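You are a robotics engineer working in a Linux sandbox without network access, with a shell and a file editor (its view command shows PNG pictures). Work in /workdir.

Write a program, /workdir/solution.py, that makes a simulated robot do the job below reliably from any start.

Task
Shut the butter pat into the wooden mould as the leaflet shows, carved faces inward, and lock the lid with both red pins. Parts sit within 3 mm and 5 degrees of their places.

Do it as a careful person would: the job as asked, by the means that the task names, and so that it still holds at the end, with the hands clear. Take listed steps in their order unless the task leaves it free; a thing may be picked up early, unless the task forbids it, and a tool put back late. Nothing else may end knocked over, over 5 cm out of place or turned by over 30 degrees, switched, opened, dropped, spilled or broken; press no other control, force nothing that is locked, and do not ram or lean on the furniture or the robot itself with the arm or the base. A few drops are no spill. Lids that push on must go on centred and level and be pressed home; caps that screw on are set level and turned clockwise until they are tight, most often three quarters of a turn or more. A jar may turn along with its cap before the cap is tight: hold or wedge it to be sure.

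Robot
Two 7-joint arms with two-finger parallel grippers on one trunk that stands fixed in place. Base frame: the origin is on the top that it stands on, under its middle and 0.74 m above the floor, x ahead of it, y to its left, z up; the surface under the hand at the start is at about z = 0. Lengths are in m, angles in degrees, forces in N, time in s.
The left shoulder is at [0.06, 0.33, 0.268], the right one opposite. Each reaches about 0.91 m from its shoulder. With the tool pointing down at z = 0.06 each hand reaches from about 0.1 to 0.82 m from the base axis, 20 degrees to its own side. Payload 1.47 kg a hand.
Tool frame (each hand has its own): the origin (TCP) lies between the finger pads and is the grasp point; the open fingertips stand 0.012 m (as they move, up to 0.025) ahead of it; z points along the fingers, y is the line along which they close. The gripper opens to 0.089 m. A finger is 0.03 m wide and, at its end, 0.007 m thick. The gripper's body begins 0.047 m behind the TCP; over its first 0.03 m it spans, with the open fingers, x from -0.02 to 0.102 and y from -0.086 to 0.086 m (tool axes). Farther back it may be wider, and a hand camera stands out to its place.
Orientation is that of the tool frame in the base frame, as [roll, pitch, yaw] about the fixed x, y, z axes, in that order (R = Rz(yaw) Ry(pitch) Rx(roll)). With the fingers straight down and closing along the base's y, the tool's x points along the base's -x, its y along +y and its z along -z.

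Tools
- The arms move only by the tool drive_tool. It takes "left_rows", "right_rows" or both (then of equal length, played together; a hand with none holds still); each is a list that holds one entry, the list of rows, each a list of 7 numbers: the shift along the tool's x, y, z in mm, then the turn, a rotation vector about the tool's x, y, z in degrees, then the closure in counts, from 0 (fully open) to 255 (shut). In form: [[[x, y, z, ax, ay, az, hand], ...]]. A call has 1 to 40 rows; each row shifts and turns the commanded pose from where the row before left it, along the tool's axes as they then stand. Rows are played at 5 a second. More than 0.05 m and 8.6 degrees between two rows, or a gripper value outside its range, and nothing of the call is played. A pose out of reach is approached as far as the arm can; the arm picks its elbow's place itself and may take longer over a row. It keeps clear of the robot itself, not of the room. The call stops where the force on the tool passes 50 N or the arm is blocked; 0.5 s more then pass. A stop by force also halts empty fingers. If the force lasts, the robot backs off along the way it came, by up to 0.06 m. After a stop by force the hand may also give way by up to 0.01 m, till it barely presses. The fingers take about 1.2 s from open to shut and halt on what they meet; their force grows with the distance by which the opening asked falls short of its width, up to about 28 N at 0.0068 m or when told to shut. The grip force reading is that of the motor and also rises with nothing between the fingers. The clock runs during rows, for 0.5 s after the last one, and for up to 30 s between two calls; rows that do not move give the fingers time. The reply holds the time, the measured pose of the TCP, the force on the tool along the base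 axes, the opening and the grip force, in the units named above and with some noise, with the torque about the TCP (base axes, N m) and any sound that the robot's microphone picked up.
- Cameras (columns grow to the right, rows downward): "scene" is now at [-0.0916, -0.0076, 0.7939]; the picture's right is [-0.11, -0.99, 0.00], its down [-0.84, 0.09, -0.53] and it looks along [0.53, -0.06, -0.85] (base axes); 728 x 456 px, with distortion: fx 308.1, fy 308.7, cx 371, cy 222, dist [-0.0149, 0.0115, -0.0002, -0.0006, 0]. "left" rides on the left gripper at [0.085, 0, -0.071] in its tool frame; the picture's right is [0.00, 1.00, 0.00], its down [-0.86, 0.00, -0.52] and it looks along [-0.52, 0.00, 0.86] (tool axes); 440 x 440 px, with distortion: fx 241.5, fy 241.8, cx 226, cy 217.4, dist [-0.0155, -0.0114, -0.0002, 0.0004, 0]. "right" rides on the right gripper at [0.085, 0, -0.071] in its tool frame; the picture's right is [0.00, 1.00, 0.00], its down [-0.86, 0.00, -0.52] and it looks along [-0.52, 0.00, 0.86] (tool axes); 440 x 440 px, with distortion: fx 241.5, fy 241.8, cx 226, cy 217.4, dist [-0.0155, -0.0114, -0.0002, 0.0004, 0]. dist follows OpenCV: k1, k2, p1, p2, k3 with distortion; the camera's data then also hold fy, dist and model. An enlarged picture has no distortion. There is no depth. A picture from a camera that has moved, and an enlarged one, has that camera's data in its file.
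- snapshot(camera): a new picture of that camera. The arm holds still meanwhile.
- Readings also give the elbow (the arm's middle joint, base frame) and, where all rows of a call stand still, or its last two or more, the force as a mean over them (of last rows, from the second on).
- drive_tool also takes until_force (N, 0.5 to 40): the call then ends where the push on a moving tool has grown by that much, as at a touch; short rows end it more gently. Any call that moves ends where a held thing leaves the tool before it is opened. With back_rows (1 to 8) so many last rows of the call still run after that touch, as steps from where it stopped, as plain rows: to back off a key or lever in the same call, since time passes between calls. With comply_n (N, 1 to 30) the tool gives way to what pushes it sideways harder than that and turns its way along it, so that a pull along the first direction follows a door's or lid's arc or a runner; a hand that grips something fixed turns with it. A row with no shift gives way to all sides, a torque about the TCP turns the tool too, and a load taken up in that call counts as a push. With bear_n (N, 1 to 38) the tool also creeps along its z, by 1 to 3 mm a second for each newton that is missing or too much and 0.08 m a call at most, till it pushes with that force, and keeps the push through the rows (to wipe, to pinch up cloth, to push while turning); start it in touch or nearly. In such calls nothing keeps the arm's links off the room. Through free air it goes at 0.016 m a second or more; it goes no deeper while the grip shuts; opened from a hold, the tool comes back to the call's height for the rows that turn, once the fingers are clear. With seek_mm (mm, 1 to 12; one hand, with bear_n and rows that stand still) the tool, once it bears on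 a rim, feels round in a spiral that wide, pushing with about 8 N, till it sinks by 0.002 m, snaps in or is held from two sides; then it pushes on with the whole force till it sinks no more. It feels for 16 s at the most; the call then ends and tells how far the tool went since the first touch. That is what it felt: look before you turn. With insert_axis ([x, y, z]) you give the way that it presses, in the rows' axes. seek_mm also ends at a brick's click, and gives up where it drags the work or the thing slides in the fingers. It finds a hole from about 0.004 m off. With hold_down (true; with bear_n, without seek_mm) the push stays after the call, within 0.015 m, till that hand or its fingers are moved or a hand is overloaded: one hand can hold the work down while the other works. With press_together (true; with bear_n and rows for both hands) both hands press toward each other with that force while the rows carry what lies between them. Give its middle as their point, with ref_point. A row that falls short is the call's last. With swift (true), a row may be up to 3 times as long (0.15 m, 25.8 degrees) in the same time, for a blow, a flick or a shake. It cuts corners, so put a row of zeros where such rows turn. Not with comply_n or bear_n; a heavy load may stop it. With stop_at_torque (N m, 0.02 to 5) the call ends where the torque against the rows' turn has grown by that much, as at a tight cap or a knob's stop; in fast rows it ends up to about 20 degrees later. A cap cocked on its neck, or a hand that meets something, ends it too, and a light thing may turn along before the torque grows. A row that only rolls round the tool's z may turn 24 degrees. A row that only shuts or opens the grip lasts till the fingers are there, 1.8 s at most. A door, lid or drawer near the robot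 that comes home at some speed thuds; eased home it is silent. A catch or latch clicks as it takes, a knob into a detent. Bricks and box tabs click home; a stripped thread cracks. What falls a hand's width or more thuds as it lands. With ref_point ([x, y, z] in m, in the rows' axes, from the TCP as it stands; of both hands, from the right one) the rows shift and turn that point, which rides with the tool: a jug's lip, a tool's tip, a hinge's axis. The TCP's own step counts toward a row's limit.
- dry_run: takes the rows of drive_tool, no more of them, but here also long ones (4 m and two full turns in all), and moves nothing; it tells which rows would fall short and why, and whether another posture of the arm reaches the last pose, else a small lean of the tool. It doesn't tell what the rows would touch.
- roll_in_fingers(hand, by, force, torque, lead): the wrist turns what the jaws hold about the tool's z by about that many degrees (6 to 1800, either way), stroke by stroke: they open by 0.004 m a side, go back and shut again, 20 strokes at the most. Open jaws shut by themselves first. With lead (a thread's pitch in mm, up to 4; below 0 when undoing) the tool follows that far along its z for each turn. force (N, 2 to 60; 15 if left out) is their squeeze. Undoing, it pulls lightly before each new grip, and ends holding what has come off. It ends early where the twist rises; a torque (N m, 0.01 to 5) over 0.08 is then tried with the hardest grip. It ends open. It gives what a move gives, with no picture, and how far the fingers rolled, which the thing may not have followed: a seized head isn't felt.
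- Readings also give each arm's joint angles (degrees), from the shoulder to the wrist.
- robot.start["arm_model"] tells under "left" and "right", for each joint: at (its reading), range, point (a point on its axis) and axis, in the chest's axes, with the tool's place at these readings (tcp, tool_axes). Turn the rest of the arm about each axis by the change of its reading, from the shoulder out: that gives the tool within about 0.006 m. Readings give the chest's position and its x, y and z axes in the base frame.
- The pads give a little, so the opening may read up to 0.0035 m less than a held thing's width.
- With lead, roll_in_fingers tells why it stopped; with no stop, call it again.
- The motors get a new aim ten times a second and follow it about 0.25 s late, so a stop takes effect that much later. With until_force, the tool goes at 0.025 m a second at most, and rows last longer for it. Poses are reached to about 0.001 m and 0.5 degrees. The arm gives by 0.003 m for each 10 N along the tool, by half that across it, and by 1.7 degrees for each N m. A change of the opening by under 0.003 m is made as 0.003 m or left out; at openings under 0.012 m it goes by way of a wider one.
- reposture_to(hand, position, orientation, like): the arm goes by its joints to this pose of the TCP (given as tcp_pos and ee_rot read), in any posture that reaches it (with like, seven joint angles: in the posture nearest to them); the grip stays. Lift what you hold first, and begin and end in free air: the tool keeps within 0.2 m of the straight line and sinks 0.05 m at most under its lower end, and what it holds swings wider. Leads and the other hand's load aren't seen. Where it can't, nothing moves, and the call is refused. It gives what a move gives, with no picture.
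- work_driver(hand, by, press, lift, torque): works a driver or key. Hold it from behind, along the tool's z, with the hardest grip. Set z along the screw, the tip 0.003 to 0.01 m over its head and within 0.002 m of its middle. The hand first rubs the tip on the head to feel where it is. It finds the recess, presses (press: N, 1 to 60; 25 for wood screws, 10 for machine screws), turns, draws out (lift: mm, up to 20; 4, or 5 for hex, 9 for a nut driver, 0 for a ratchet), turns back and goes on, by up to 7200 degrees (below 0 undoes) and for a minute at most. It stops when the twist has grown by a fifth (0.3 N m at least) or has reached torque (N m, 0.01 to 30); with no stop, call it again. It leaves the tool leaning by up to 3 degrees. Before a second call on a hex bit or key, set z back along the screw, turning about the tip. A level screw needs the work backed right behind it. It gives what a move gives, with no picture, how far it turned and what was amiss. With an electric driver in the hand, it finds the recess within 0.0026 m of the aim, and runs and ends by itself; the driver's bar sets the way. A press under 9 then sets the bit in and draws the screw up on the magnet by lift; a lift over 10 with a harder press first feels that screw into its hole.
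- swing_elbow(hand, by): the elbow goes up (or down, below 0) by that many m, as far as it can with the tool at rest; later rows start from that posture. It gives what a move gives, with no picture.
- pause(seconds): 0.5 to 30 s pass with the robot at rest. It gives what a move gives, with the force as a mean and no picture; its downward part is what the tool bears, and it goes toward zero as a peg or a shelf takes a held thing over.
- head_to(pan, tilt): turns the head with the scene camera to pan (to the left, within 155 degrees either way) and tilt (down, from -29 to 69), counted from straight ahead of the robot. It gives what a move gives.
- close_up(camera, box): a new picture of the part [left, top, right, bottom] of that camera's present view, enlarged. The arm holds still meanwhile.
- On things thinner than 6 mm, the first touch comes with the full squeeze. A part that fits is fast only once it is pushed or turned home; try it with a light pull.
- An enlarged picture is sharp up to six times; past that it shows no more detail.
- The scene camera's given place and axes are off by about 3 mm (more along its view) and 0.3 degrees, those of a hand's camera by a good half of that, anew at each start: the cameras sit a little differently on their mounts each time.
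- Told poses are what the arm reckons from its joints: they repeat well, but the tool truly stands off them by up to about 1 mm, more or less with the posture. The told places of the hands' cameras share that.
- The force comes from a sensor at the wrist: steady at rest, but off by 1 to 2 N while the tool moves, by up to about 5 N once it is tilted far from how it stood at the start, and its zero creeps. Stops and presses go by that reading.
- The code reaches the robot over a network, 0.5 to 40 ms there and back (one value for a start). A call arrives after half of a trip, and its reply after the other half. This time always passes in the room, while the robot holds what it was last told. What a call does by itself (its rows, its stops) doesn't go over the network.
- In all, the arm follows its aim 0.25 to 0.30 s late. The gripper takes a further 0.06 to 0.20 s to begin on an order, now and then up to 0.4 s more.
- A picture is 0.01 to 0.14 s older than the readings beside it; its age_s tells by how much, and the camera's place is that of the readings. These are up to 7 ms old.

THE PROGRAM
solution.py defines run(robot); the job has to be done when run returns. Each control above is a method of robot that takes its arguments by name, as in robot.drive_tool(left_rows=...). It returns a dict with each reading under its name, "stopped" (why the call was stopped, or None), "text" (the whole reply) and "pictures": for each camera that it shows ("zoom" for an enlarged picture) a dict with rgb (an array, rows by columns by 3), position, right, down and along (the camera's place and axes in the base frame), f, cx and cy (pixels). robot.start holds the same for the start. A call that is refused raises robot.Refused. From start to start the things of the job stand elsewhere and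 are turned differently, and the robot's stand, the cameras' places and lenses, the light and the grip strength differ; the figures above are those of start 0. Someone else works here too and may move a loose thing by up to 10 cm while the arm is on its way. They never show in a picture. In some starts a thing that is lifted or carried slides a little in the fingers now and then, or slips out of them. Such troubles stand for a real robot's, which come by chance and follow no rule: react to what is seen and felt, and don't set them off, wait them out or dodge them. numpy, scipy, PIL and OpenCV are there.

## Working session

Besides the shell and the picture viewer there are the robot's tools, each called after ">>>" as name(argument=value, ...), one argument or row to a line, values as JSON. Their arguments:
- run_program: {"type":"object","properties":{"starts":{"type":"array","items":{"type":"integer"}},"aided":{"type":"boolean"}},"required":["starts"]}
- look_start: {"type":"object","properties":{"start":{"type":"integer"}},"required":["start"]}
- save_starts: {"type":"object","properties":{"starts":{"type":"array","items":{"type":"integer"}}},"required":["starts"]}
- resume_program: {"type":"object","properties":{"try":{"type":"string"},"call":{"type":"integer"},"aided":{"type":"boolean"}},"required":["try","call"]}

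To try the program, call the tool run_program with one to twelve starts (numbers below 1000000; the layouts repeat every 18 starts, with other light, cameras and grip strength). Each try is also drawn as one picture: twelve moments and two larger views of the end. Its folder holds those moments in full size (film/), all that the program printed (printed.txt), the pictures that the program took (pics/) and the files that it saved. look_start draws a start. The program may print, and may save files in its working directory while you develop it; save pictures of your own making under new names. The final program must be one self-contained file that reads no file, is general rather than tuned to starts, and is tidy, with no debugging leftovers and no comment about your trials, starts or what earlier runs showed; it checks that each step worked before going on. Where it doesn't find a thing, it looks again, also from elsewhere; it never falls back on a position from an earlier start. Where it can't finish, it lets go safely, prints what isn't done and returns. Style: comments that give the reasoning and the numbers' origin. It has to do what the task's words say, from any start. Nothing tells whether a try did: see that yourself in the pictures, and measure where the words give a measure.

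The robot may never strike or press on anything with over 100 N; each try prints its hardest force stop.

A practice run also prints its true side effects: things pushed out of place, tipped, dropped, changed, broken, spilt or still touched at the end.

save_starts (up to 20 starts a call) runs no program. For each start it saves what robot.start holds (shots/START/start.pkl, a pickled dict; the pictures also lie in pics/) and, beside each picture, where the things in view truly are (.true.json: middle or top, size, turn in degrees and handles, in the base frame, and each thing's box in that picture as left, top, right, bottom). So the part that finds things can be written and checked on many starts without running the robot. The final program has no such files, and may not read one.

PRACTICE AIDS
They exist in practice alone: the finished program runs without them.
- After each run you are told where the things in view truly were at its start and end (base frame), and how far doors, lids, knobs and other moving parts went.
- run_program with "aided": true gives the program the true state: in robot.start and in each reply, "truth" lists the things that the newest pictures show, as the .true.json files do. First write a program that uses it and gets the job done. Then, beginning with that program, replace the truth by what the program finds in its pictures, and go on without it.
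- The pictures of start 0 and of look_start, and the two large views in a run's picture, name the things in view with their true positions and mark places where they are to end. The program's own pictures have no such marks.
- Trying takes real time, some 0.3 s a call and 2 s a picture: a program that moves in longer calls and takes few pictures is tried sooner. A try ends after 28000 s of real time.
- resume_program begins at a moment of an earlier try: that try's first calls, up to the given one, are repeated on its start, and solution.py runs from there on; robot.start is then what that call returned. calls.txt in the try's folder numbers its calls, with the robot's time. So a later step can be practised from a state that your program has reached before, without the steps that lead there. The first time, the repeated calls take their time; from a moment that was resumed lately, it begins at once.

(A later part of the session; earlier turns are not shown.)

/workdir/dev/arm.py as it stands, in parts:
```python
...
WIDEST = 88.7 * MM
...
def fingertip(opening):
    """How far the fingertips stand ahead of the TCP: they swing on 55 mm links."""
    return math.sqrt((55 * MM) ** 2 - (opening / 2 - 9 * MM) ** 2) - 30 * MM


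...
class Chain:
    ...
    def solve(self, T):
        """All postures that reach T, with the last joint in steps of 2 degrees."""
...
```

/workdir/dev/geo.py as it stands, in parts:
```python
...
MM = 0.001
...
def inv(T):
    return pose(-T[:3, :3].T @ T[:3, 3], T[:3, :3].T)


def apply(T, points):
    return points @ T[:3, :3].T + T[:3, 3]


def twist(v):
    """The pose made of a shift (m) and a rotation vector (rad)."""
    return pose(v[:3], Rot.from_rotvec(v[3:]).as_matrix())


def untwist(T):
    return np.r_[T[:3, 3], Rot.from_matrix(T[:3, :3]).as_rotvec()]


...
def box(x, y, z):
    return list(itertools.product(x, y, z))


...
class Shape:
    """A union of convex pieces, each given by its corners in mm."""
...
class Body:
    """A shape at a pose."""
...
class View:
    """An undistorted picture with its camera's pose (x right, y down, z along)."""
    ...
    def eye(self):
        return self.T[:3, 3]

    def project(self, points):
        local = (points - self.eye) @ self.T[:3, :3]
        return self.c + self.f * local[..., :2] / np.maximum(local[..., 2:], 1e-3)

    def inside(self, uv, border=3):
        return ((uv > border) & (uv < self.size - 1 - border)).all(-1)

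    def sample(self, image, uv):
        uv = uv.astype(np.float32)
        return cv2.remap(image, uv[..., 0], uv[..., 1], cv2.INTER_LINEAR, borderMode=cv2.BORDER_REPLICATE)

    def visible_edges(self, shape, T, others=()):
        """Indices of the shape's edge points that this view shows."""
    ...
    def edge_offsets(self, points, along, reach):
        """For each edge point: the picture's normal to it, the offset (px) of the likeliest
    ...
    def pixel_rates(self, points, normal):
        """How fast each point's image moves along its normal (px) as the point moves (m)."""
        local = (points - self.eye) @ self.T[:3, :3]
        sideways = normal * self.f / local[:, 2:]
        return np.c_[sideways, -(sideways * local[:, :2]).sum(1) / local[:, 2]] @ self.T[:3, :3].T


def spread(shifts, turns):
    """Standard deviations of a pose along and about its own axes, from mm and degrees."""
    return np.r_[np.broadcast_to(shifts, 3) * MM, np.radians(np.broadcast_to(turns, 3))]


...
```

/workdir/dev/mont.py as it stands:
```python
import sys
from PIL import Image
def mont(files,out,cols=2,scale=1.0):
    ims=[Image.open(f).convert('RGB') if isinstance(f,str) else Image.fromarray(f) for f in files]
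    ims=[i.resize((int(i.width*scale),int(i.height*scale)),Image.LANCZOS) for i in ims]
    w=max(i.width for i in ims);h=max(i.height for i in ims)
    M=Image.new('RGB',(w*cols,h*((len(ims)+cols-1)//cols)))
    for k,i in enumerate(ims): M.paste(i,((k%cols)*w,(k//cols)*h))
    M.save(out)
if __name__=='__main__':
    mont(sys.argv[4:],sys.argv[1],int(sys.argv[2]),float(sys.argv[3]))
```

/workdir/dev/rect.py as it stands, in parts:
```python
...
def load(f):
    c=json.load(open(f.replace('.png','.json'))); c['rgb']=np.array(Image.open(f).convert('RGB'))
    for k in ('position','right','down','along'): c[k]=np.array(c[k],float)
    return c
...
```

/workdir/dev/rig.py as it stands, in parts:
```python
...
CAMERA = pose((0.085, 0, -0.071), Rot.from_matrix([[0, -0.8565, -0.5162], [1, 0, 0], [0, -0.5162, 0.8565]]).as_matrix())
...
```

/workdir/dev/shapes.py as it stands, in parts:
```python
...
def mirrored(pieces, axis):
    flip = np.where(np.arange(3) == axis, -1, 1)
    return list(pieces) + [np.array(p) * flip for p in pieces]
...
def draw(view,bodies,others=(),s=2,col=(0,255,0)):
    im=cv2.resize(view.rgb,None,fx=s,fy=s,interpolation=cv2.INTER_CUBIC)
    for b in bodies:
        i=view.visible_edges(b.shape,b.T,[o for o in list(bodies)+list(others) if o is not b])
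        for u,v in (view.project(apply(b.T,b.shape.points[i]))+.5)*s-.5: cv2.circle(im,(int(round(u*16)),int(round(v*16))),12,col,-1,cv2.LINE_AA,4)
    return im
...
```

>>> run_program(
  starts=[48,49,50,51,52,53],
  aided=true,
)

```text
start 48: the program ran to its end; ended at 27 s after 28 calls; force stops 0; side effects: none; picture: runs/007_start48/film.png
truly, at the start (base frame, m): butter mould base middle [0.215, 0.111, 0.058], turned 11.0 degrees; tall carved side middle [0.357, 0.4, 0.044], turned -74.0 degrees; low carved side middle [0.3, 0.384, 0.04], turned -74.0 degrees; tall carved side middle [0.242, 0.368, 0.044], turned -74.0 degrees; low carved side middle [0.184, 0.351, 0.04], turned -74.0 degrees; butter pat middle [0.128, -0.166, 0.029], turned 149.0 degrees; mould lid middle [0.341, -0.338, 0.035], turned 88.0 degrees; locking pin middle [0.21, -0.26, 0.027], turned -90.0 degrees; locking pin middle [0.21, -0.325, 0.027], turned -90.0 degrees; slotted rack middle [0.271, 0.376, 0.011], turned -74.0 degrees; butter mould leaflet middle [0.567, -0.28, 0.133], turned -87.0 degrees; butter board middle [0.275, -0.24, 0.013], turned -90.0 degrees
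truly, at the end (base frame, m): butter mould base middle [0.215, 0.111, 0.058], turned 11.0 degrees; tall carved side middle [0.357, 0.4, 0.044], turned -74.0 degrees; low carved side middle [0.3, 0.384, 0.04], turned -74.0 degrees; tall carved side middle [0.242, 0.368, 0.044], turned -74.0 degrees; low carved side middle [0.184, 0.351, 0.04], turned -74.0 degrees; butter pat middle [0.128, -0.166, 0.029], turned 149.0 degrees; mould lid middle [0.341, -0.338, 0.035], turned 88.0 degrees; locking pin middle [0.21, -0.26, 0.027], turned -90.0 degrees; locking pin middle [0.21, -0.325, 0.027], turned -90.0 degrees
83.71287035942078 27.3

start 49: the program ran to its end; ended at 27 s after 27 calls; force stops 0; side effects: none; picture: runs/007_start49/film.png
truly, at the start (base frame, m): butter mould base middle [0.325, -0.252, 0.058], turned -35.0 degrees; tall carved side middle [0.414, 0.136, 0.044], turned -80.0 degrees; low carved side middle [0.355, 0.126, 0.04], turned -80.0 degrees; tall carved side middle [0.296, 0.116, 0.044], turned -80.0 degrees; low carved side middle [0.237, 0.105, 0.04], turned -80.0 degrees; butter pat middle [0.19, -0.504, 0.033], turned -153.0 degrees; mould lid middle [0.373, -0.526, 0.035], turned -80.0 degrees; locking pin middle [0.253, -0.567, 0.027], turned -80.0 degrees; locking pin middle [0.264, -0.631, 0.027], turned -80.0 degrees; slotted rack middle [0.326, 0.121, 0.011], turned -80.0 degrees
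truly, at the end (base frame, m): butter mould base middle [0.325, -0.252, 0.058], turned -35.0 degrees; tall carved side middle [0.414, 0.136, 0.044], turned -80.0 degrees; low carved side middle [0.355, 0.126, 0.04], turned -80.0 degrees; tall carved side middle [0.296, 0.116, 0.044], turned -80.0 degrees; low carved side middle [0.237, 0.105, 0.04], turned -80.0 degrees; butter pat middle [0.19, -0.504, 0.033], turned -153.0 degrees; mould lid middle [0.373, -0.526, 0.035], turned -80.0 degrees; locking pin middle [0.253, -0.567, 0.027], turned -80.0 degrees; locking pin middle [0.264, -0.631, 0.027], turned -80.0 degrees
86.37996912002563 26.9

start 50: the program ran to its end; ended at 28 s after 30 calls; force stops 0; side effects: none; picture: runs/007_start50/film.png
truly, at the start (base frame, m): butter mould base middle [0.414, -0.116, 0.058], turned 120.0 degrees; tall carved side middle [0.183, 0.061, 0.044], turned -4.0 degrees; low carved side middle [0.179, 0.001, 0.04], turned -4.0 degrees; tall carved side middle [0.175, -0.058, 0.044], turned -4.0 degrees; low carved side middle [0.171, -0.118, 0.04], turned -4.0 degrees; butter pat middle [0.716, -0.273, 0.023], turned 78.0 degrees; mould lid middle [0.659, 0.018, 0.035], turned -1.0 degrees; locking pin middle [0.76, -0.09, 0.027], turned 0.0 degrees; locking pin middle [0.825, -0.09, 0.027], turned 0.0 degrees; slotted rack middle [0.177, -0.028, 0.011], turned -4.0 degrees
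truly, at the end (base frame, m): butter mould base middle [0.414, -0.116, 0.058], turned 120.0 degrees; tall carved side middle [0.183, 0.061, 0.044], turned -4.0 degrees; low carved side middle [0.179, 0.001, 0.04], turned -4.0 degrees; tall carved side middle [0.175, -0.058, 0.044], turned -4.0 degrees; low carved side middle [0.171, -0.118, 0.04], turned -4.0 degrees; butter pat middle [0.716, -0.273, 0.023], turned 78.0 degrees; mould lid middle [0.659, 0.018, 0.035], turned -1.0 degrees; locking pin middle [0.76, -0.09, 0.027], turned 0.0 degrees; locking pin middle [0.825, -0.09, 0.027], turned 0.0 degrees; thermos pump button middle [0.48, 0.71, 0.304], slid to -0.0 (shut 0.0, open 0.026); pump thermos lid middle [0.48, 0.709, 0.275], turned to 0.0 degrees (shut 0.0, open 100.0); pump thermos middle [0.48, 0.709, 0.135], turned 0.0 degrees; dinner plate middle [0.22, 0.63, 0.021], turned -90.0 degrees
truly, parts that move: thermos pump button slides from 0 (shut) to 26 (open) mm: -0 at the start, -0 to -0 on the way, -0 at the end; pump thermos lid turns from 0 (shut) to 100 (open) degrees: 0 at the start, 0 to 0 on the way, 0 at the end
91.23553800582886 28.3

start 51: the program ran to its end; ended at 29 s after 28 calls; force stops 0; side effects: none; picture: runs/007_start51/film.png
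truly, at the start (base frame, m): butter mould base middle [0.193, 0.116, 0.058], turned 123.0 degrees; tall carved side middle [0.416, 0.357, 0.044], turned -87.0 degrees; low carved side middle [0.356, 0.354, 0.04], turned -87.0 degrees; tall carved side middle [0.296, 0.351, 0.044], turned -87.0 degrees; low carved side middle [0.236, 0.347, 0.04], turned -87.0 degrees; butter pat middle [0.154, -0.198, 0.023], turned 1.0 degrees; mould lid middle [0.424, -0.242, 0.035], turned -82.0 degrees; locking pin middle [0.26, -0.21, 0.027], turned -90.0 degrees; locking pin middle [0.26, -0.275, 0.027], turned -90.0 degrees; butter mould leaflet middle [0.609, -0.253, 0.133], turned -92.0 degrees; butter board middle [0.325, -0.19, 0.013], turned -90.0 degrees; slotted rack middle [0.326, 0.352, 0.011], turned -87.0 degrees
truly, at the end (base frame, m): butter mould base middle [0.193, 0.116, 0.058], turned 123.0 degrees; tall carved side middle [0.416, 0.357, 0.044], turned -87.0 degrees; low carved side middle [0.356, 0.354, 0.04], turned -87.0 degrees; tall carved side middle [0.296, 0.351, 0.044], turned -87.0 degrees; low carved side middle [0.236, 0.347, 0.04], turned -87.0 degrees; butter pat middle [0.154, -0.198, 0.023], turned 1.0 degrees; mould lid middle [0.424, -0.242, 0.035], turned -82.0 degrees; locking pin middle [0.26, -0.21, 0.027], turned -90.0 degrees; locking pin middle [0.26, -0.275, 0.027], turned -90.0 degrees
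91.76105284690857 29.0

start 52: the program ran to its end; ended at 26 s after 28 calls; force stops 0; side effects: none; picture: runs/007_start52/film.png
truly, at the start (base frame, m): butter mould base middle [0.293, 0.131, 0.058], turned -167.0 degrees; tall carved side middle [0.418, 0.386, 0.044], turned -83.0 degrees; low carved side middle [0.358, 0.378, 0.04], turned -83.0 degrees; tall carved side middle [0.299, 0.37, 0.044], turned -83.0 degrees; low carved side middle [0.239, 0.362, 0.04], turned -83.0 degrees; butter pat middle [0.204, -0.161, 0.033], turned -124.0 degrees; mould lid middle [0.359, -0.299, 0.035], turned -103.0 degrees; locking pin middle [0.242, -0.237, 0.027], turned -98.0 degrees; locking pin middle [0.233, -0.302, 0.027], turned -98.0 degrees; butter board middle [0.309, -0.226, 0.013], turned -98.0 degrees; butter mould leaflet middle [0.63, -0.219, 0.133], turned -93.0 degrees; slotted rack middle [0.328, 0.374, 0.011], turned -83.0 degrees
truly, at the end (base frame, m): butter mould base middle [0.293, 0.131, 0.058], turned -167.0 degrees; tall carved side middle [0.418, 0.386, 0.044], turned -83.0 degrees; low carved side middle [0.358, 0.378, 0.04], turned -83.0 degrees; tall carved side middle [0.299, 0.37, 0.044], turned -83.0 degrees; low carved side middle [0.239, 0.362, 0.04], turned -83.0 degrees; butter pat middle [0.204, -0.161, 0.033], turned -124.0 degrees; mould lid middle [0.359, -0.299, 0.035], turned -103.0 degrees; locking pin middle [0.242, -0.237, 0.027], turned -98.0 degrees; locking pin middle [0.233, -0.302, 0.027], turned -98.0 degrees
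85.63602089881897 26.4

start 53: the program ran to its end; ended at 26 s after 27 calls; force stops 0; side effects: none; picture: runs/007_start53/film.png
truly, at the start (base frame, m): butter mould base middle [0.2, -0.105, 0.058], turned 109.0 degrees; tall carved side middle [0.365, 0.162, 0.044], turned -83.0 degrees; low carved side middle [0.305, 0.155, 0.04], turned -83.0 degrees; tall carved side middle [0.245, 0.148, 0.044], turned -83.0 degrees; low carved side middle [0.186, 0.141, 0.04], turned -83.0 degrees; butter pat middle [0.175, -0.409, 0.033], turned 7.0 degrees; mould lid middle [0.306, -0.343, 0.033], turned 78.0 degrees; locking pin middle [0.197, -0.487, 0.027], turned -95.0 degrees; locking pin middle [0.191, -0.551, 0.027], turned -95.0 degrees; butter board middle [0.263, -0.473, 0.013], turned -95.0 degrees; slotted rack middle [0.275, 0.151, 0.011], turned -83.0 degrees
truly, at the end (base frame, m): butter mould base middle [0.2, -0.105, 0.058], turned 109.0 degrees; tall carved side middle [0.365, 0.162, 0.044], turned -83.0 degrees; low carved side middle [0.305, 0.155, 0.04], turned -83.0 degrees; tall carved side middle [0.245, 0.148, 0.044], turned -83.0 degrees; low carved side middle [0.186, 0.141, 0.04], turned -83.0 degrees; butter pat middle [0.175, -0.409, 0.033], turned 7.0 degrees; mould lid middle [0.306, -0.343, 0.033], turned 78.0 degrees; locking pin middle [0.197, -0.487, 0.027], turned -95.0 degrees; locking pin middle [0.191, -0.551, 0.027], turned -95.0 degrees
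76.30682897567749 26.0
```

```bash
cd /workdir
cat > dev/data.py <<'EOF'
import sys,glob,pickle,time; sys.path.insert(0,'/workdir/dev')
import numpy as np
from mont import mont
np.set_printoptions(precision=2,suppress=True,linewidth=170)
def survey(s): return pickle.load(open(glob.glob(f'/workdir/runs/00[67]_start{s}/log.pkl')[0],'rb'))
EOF
python3 - <<'EOF'
import sys; sys.path.insert(0,'dev')
from data import *; from geo import *
ims=[]
for s in range(36,54):
    log,th=survey(s)
    vs=[View(l[1]) for l in log if l[0] in('scene','tile')]
    xs=np.arange(1.0,-.05,-.003);ys=np.arange(.65,-.75,-.003)
    P=np.stack(np.broadcast_arrays(xs[:,None],ys[None],0.01),-1)
    im=0
    for v in vs:
        uv=v.project(P);m=v.inside(uv,1)[...,None];im=np.where(m,v.sample(v.rgb,uv),im)
    ims.append(im.astype(np.uint8))
print({k:v for k,v in log[7][1].items() if k!='rgb'});print({k:v for k,v in log[6][1].items() if k!='rgb'})
mont(ims,'pics/a.png',4)
mont([l[1]['rgb'] for s in (36,41,46) for l in survey(s)[0] if l[0]=='finger'],'pics/b.png',6,.7)
EOF
```

```text
{'position': array([-0.09, -0.  ,  0.79]), 'right': array([-0., -1.,  0.]), 'down': array([-0.87,  0.  , -0.5 ]), 'along': array([ 0.5 , -0.  , -0.87]), 'f': 757.4, 'cx': 689.2, 'cy': 428.2, 'age_s': 0.04}
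{'position': array([-0.09, -0.  ,  0.79]), 'right': array([-0., -1.,  0.]), 'down': array([-0.87,  0.  , -0.5 ]), 'along': array([ 0.5 , -0.  , -0.87]), 'f': 304.7, 'cx': 371.0, 'cy': 222.0, 'fy': 305.2, 'dist': array([-0.01,  0.01, -0.  , -0.  ,  0.  ]), 'model': 'radial', 'age_s': 0.033}
```

View /workdir/pics/a.png

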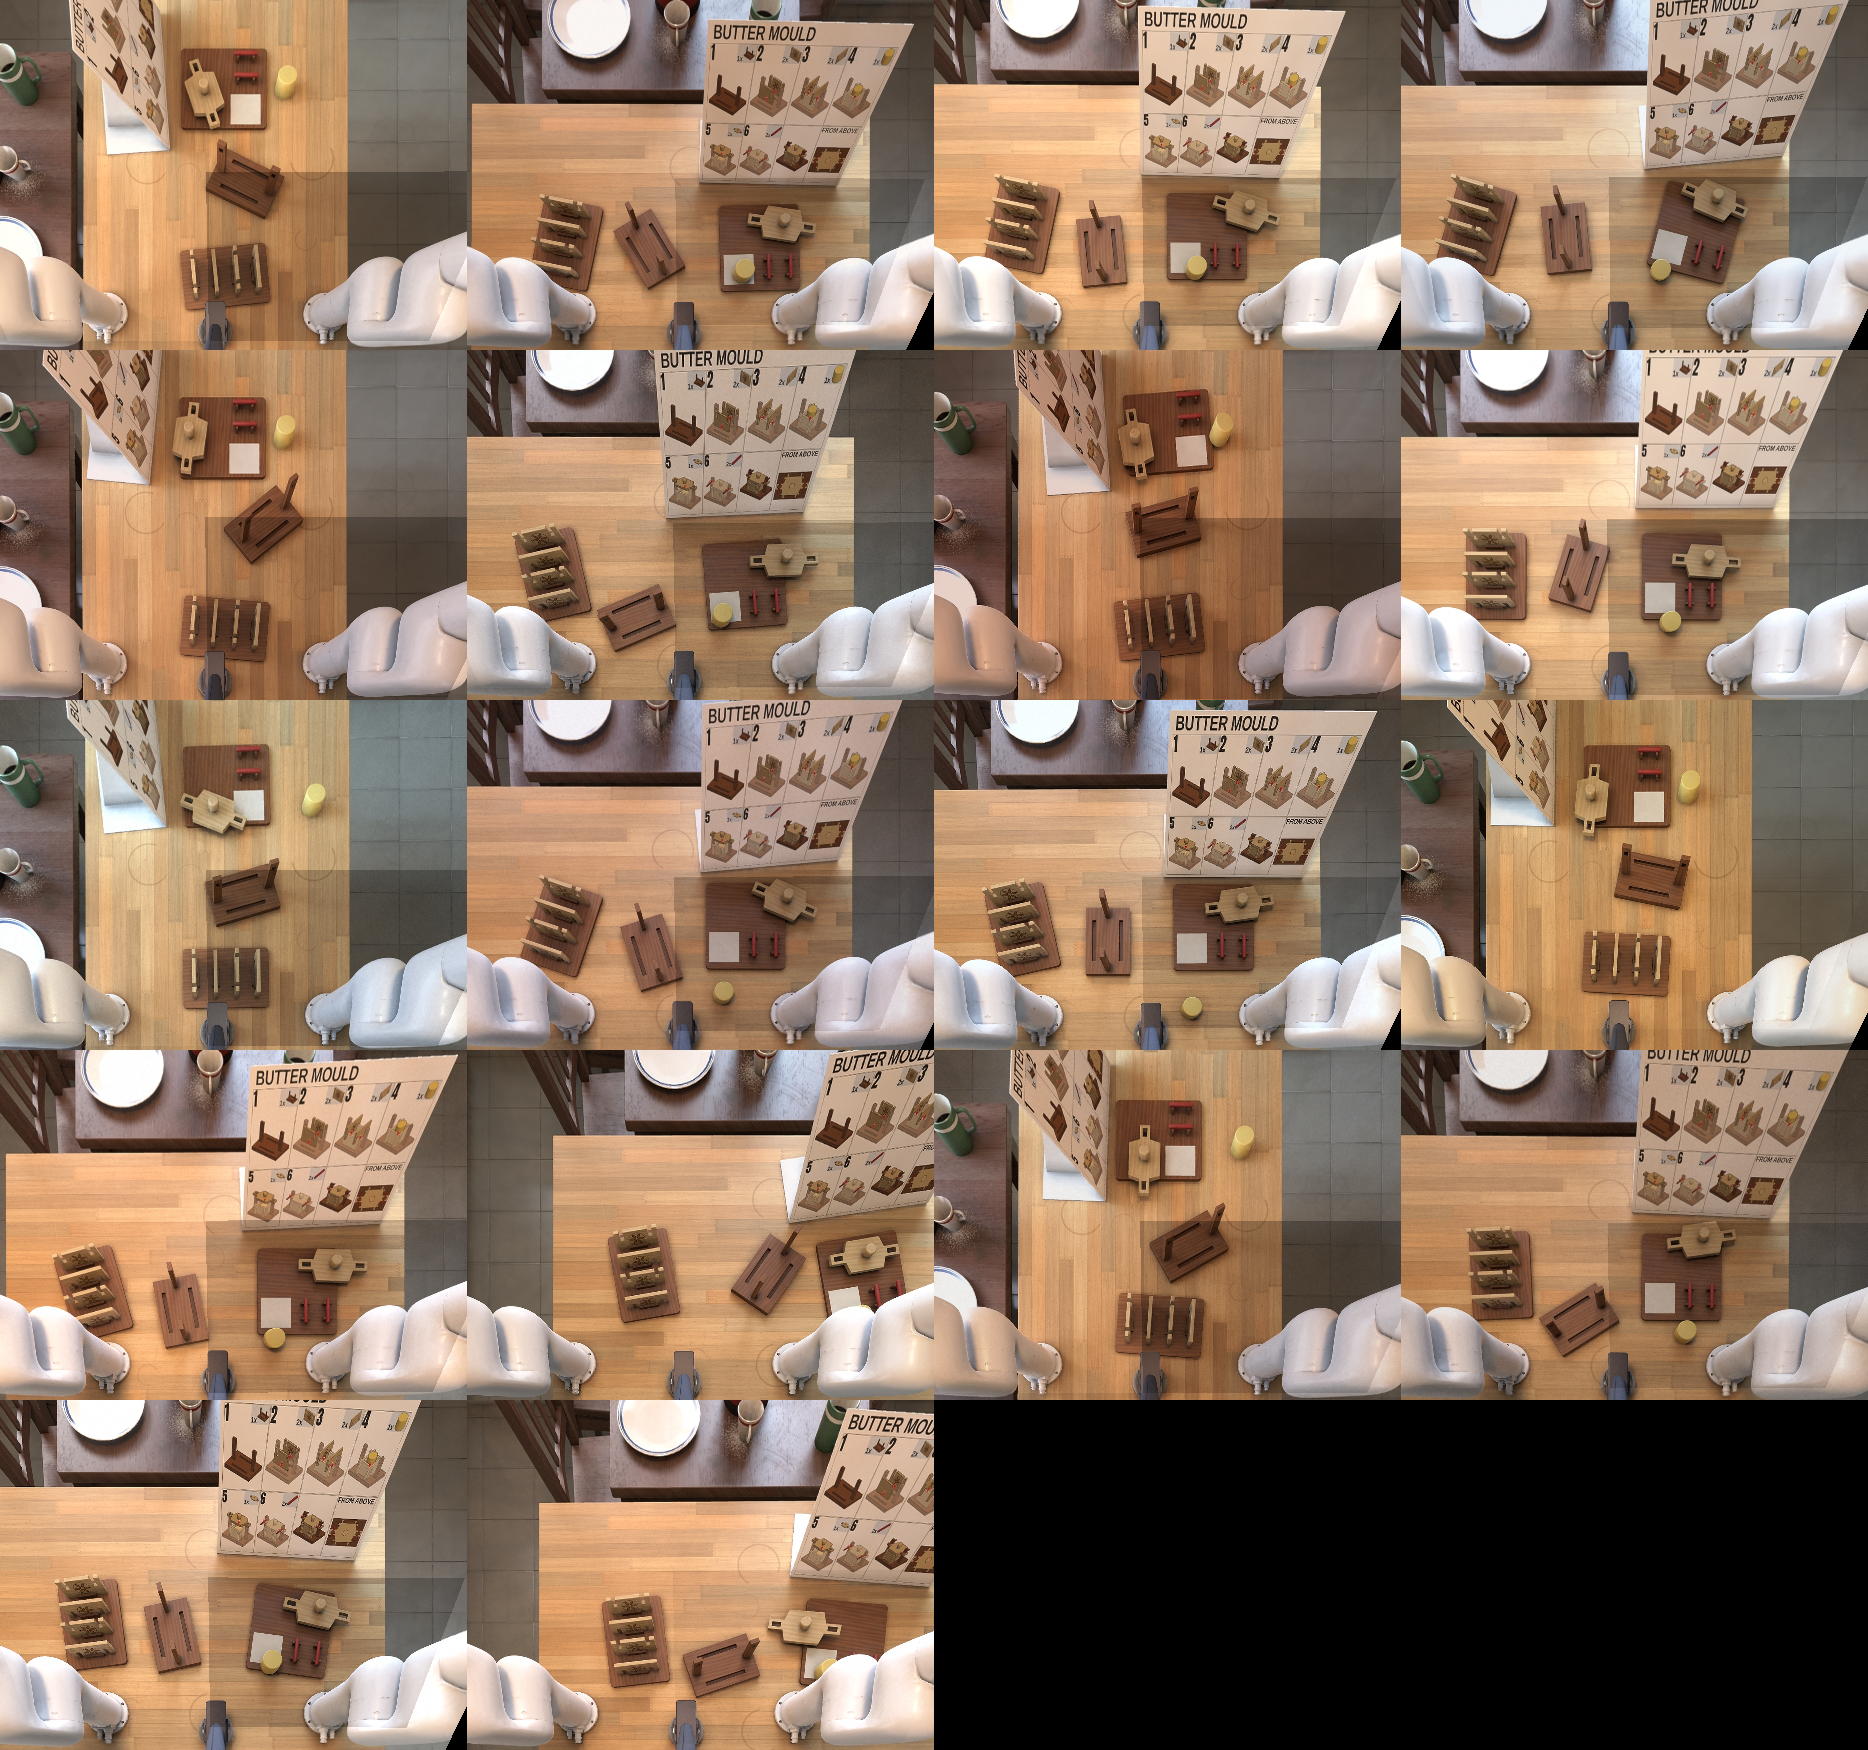

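View /workdir/pics/b.png

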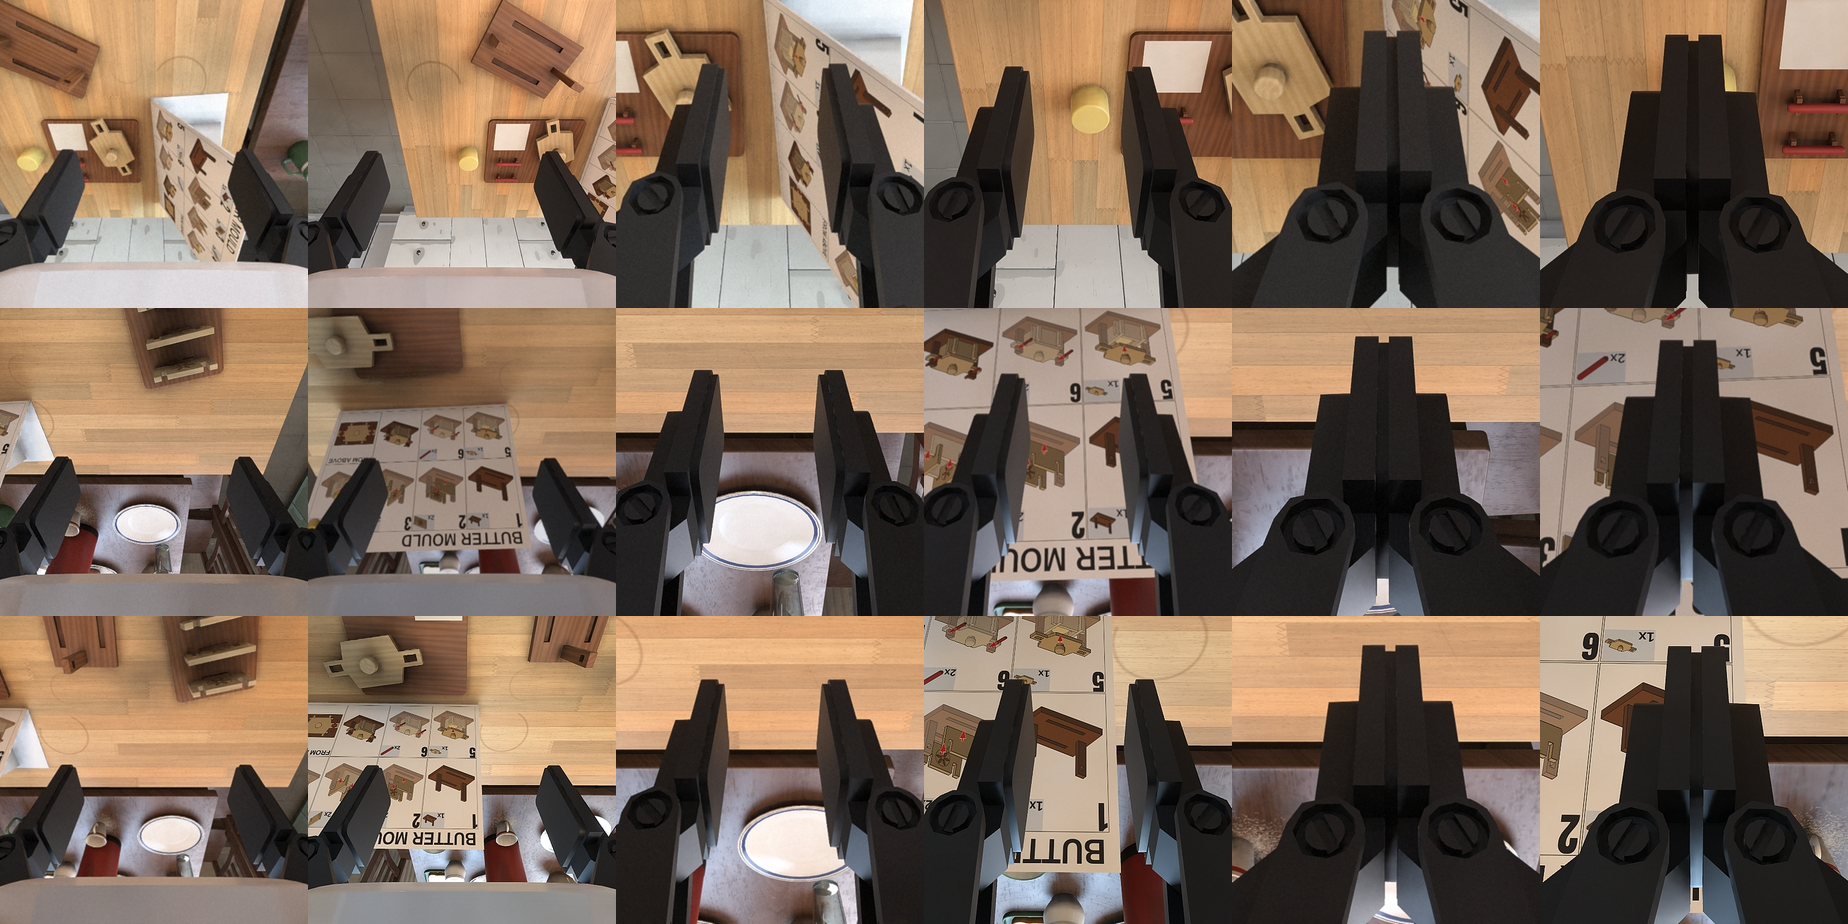

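```bash
cd /workdir && cat > dev/fing.py <<'EOF'
from data import *; from rig import *; from shapes import draw
FP=dict(w=16,y0=1.5,y1=7,bw=8,by=13,bz=10,pw=14,pz=1,dt=0,dh=0,k=1.0,dto=0)
def fingers(op,w,y0,y1,bw,by,bz,pw,pz,dt,dh,k,dto):
    h=op/2/MM*k+dh;t=fingertip(op)/MM+dt+dto*(op/WIDEST)**2
    return mirrored([box((-w,w),(h+y0,h+y1),(t-30,t)),box((-bw,bw),(h+y1,h+by),(t-30,t-bz)),box((-pw,pw),(h,h+y0),(t-30,t-pz))],1)
def mk(op,P):
    S=Shape(fingers(op,**P),spacing=1.0);return S
cams=[]
for s in range(36,54):
    log,_=survey(s)
    for a in ('left','right'):
        vs=[]
        for l in log:
            if l[0]=='finger' and l[3]==a:
                v=View(l[1]);v.told=inv(l[2])@v.T;v.op=l[4];vs.append(v)
        cams.append(vs)
print([round(v.op*1000,1) for c in cams[:6] for v in c]);print(untwist(inv(CAMERA)@cams[0][0].told)*1000)
P=dict(FP);names='w y0 y1 bw by bz pw pz dto k'.split();nd=len(names);C=np.zeros((len(cams),6))
for it,r in enumerate((16,12,8,5,4,3,2,2)):
    N=nd+6*len(cams);H=np.zeros((N,N));g=np.zeros(N);sh=[]
    for ci,vs in enumerate(cams):
        for v in vs:
            v.T=v.told@twist(C[ci]);S=mk(v.op,P)
            i=v.visible_edges(S,np.eye(4));ray=v.eye-S.points[i];i=i[((ray*S.n1[i]).sum(1)*(ray*S.n2[i]).sum(1)<0)&(S.points[i,2]>fingertip(v.op)-.026)]
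            pts=S.points[i];n,off,c=v.edge_offsets(pts,S.along[i],r);rw=v.pixel_rates(pts,n);rc=rw@v.T[:3,:3]
            J=np.zeros((len(i),nd+6))
            if it>=3:
              for k,nm in enumerate(names):
                e=.003 if nm!='k' else 1e-4
                S2=mk(v.op,{**P,nm:P[nm]+e});d,j=cKDTree(S2.points).query(pts);J[:,k]=(np.where((d<2e-5)[:,None],(S2.points[j]-pts)/e,0)*rw).sum(1)
            J[:,nd:]=-np.c_[rc,np.cross(apply(inv(v.T),pts),rc)]
            w=np.clip((c-.05)/.1,0,1)/(1+(off/(r/2))**2)**2/max(1,r/2)**2;idx=np.r_[:nd,nd+6*ci:nd+6*ci+6]
            H[np.ix_(idx,idx)]+=J.T*w@J;g[idx]+=J.T*w@off;sh.append(np.mean(abs(off[c>.1])<1))
    sg=np.r_[[1.]*(nd-1),.01,np.tile(spread((1.2,1.2,3),.17),len(cams))];dr=np.r_[[0]*nd,C.ravel()]
    st=np.linalg.solve(H+np.diag(sg**-2.),g-dr/sg**2)
    for k,nm in enumerate(names): P[nm]+=st[k]
    C+=st[nd:].reshape(-1,6);print(r,np.mean(sh).round(2),{k:round(float(v),3) for k,v in P.items()})
D=np.c_[C[:,:3]*1000,np.degrees(C[:,3:])];print(D[:12]);print(D.mean(0),D.std(0));print(np.round(sh,1))
ims=[]
for v in cams[0]+cams[3]: ims.append(draw(v,[Body(mk(v.op,P),np.eye(4))],s=1.4))
mont(ims,'pics/a.png',3)
EOF
time python3 dev/fing.py
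```

```text
[88.8, 30.0, 0.0, 88.8, 29.7, 0.0, 88.8, 29.6, 0.0, 88.8, 30.0, 0.0, 88.7, 30.4, 0.0, 88.7, 30.1, 0.0]
[-0.1  -1.45  0.23 -1.44 -2.61 -1.43]
16 0.13 {'w': 16.0, 'y0': 1.5, 'y1': 7.0, 'bw': 8.0, 'by': 13.0, 'bz': 10.0, 'pw': 14.0, 'pz': 1.0, 'dt': 0.0, 'dh': 0.0, 'k': 1.0, 'dto': 0.0}
12 0.24 {'w': 16.0, 'y0': 1.5, 'y1': 7.0, 'bw': 8.0, 'by': 13.0, 'bz': 10.0, 'pw': 14.0, 'pz': 1.0, 'dt': 0.0, 'dh': 0.0, 'k': 1.0, 'dto': 0.0}
8 0.35 {'w': 16.0, 'y0': 1.5, 'y1': 7.0, 'bw': 8.0, 'by': 13.0, 'bz': 10.0, 'pw': 14.0, 'pz': 1.0, 'dt': 0.0, 'dh': 0.0, 'k': 1.0, 'dto': 0.0}
5 0.51 {'w': 16.049, 'y0': 0.971, 'y1': 7.029, 'bw': 9.371, 'by': 12.822, 'bz': 10.942, 'pw': 14.087, 'pz': 0.198, 'dt': 0.0, 'dh': 0.0, 'k': 1.0, 'dto': 0.608}
4 0.64 {'w': 15.842, 'y0': 0.705, 'y1': 7.118, 'bw': 9.64, 'by': 12.787, 'bz': 11.299, 'pw': 14.07, 'pz': 0.122, 'dt': 0.0, 'dh': 0.0, 'k': 1.0, 'dto': 0.711}
3 0.75 {'w': 15.753, 'y0': 0.536, 'y1': 7.112, 'bw': 9.535, 'by': 12.781, 'bz': 11.129, 'pw': 14.023, 'pz': -0.181, 'dt': 0.0, 'dh': 0.0, 'k': 1.0, 'dto': 0.551}
2 0.82 {'w': 15.542, 'y0': 0.413, 'y1': 7.166, 'bw': 9.458, 'by': 12.767, 'bz': 11.278, 'pw': 14.022, 'pz': -0.034, 'dt': 0.0, 'dh': 0.0, 'k': 0.999, 'dto': 0.524}
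2 0.9 {'w': 15.465, 'y0': 0.327, 'y1': 7.176, 'bw': 9.398, 'by': 12.77, 'bz': 11.287, 'pw': 14.059, 'pz': -0.078, 'dt': 0.0, 'dh': 0.0, 'k': 1.0, 'dto': 0.454}
[[-0.61  1.45  1.73  0.04  0.1   0.18]
 [ 0.62  0.62  1.83  0.02  0.1  -0.09]
 [-0.39  0.99  2.78  0.02  0.25 -0.06]
 [-0.57  2.5   3.15 -0.04  0.07  0.01]
 [ 2.54 -0.05 -0.32  0.15  0.01  0.  ]
 [ 1.7   0.11 -1.02  0.1   0.22 -0.29]
 [-0.71 -2.96  2.19  0.22  0.18 -0.02]
 [ 0.76 -0.31  0.28  0.12  0.13  0.04]
 [ 1.62 -1.1  -1.31  0.18  0.08 -0.02]
 [-0.28 -0.9  -0.11  0.02 -0.07 -0.15]
 [ 0.06  1.28  3.53  0.04  0.02 -0.11]
 [ 0.62  0.51  2.39  0.1   0.16 -0.13]]
[ 0.19 -0.18  0.91  0.08  0.08 -0.03] [1.06 1.27 2.06 0.08 0.15 0.1 ]
[0.9 0.8 0.9 1.  0.9 1.  1.  1.  0.9 0.9 0.9 0.9 0.9 0.9 0.9 0.9 1.  0.1 0.9 0.9 0.9 1.  1.  1.  1.  0.8 0.9 0.9 1.  1.  0.9 0.9 1.  0.9 1.  0.9 1.  0.9 0.8 0.9 1.  0.9
 1.  1.  1.  1.  0.8 0.9 0.9 1.  0.9 1.  1.  1.  1.  1.  0.7 1.  0.9 0.8 0.9 0.9 1.  1.  0.9 0.9 1.  0.7 0.9 1.  0.9 0.9 0.7 0.9 0.8 0.9 0.8 1.  1.  0.9 1.  1.  1.  0.7
 0.9 1.  0.8 0.9 1.  0.9 0.9 0.9 0.9 0.9 0.9 1.  0.9 1.  0.9 0.9 0.6 0.6 0.9 0.7 0.8 0.9 1.  0.9]
real	3m58.908s
user	3m18.411s
sys	0m28.745s
```

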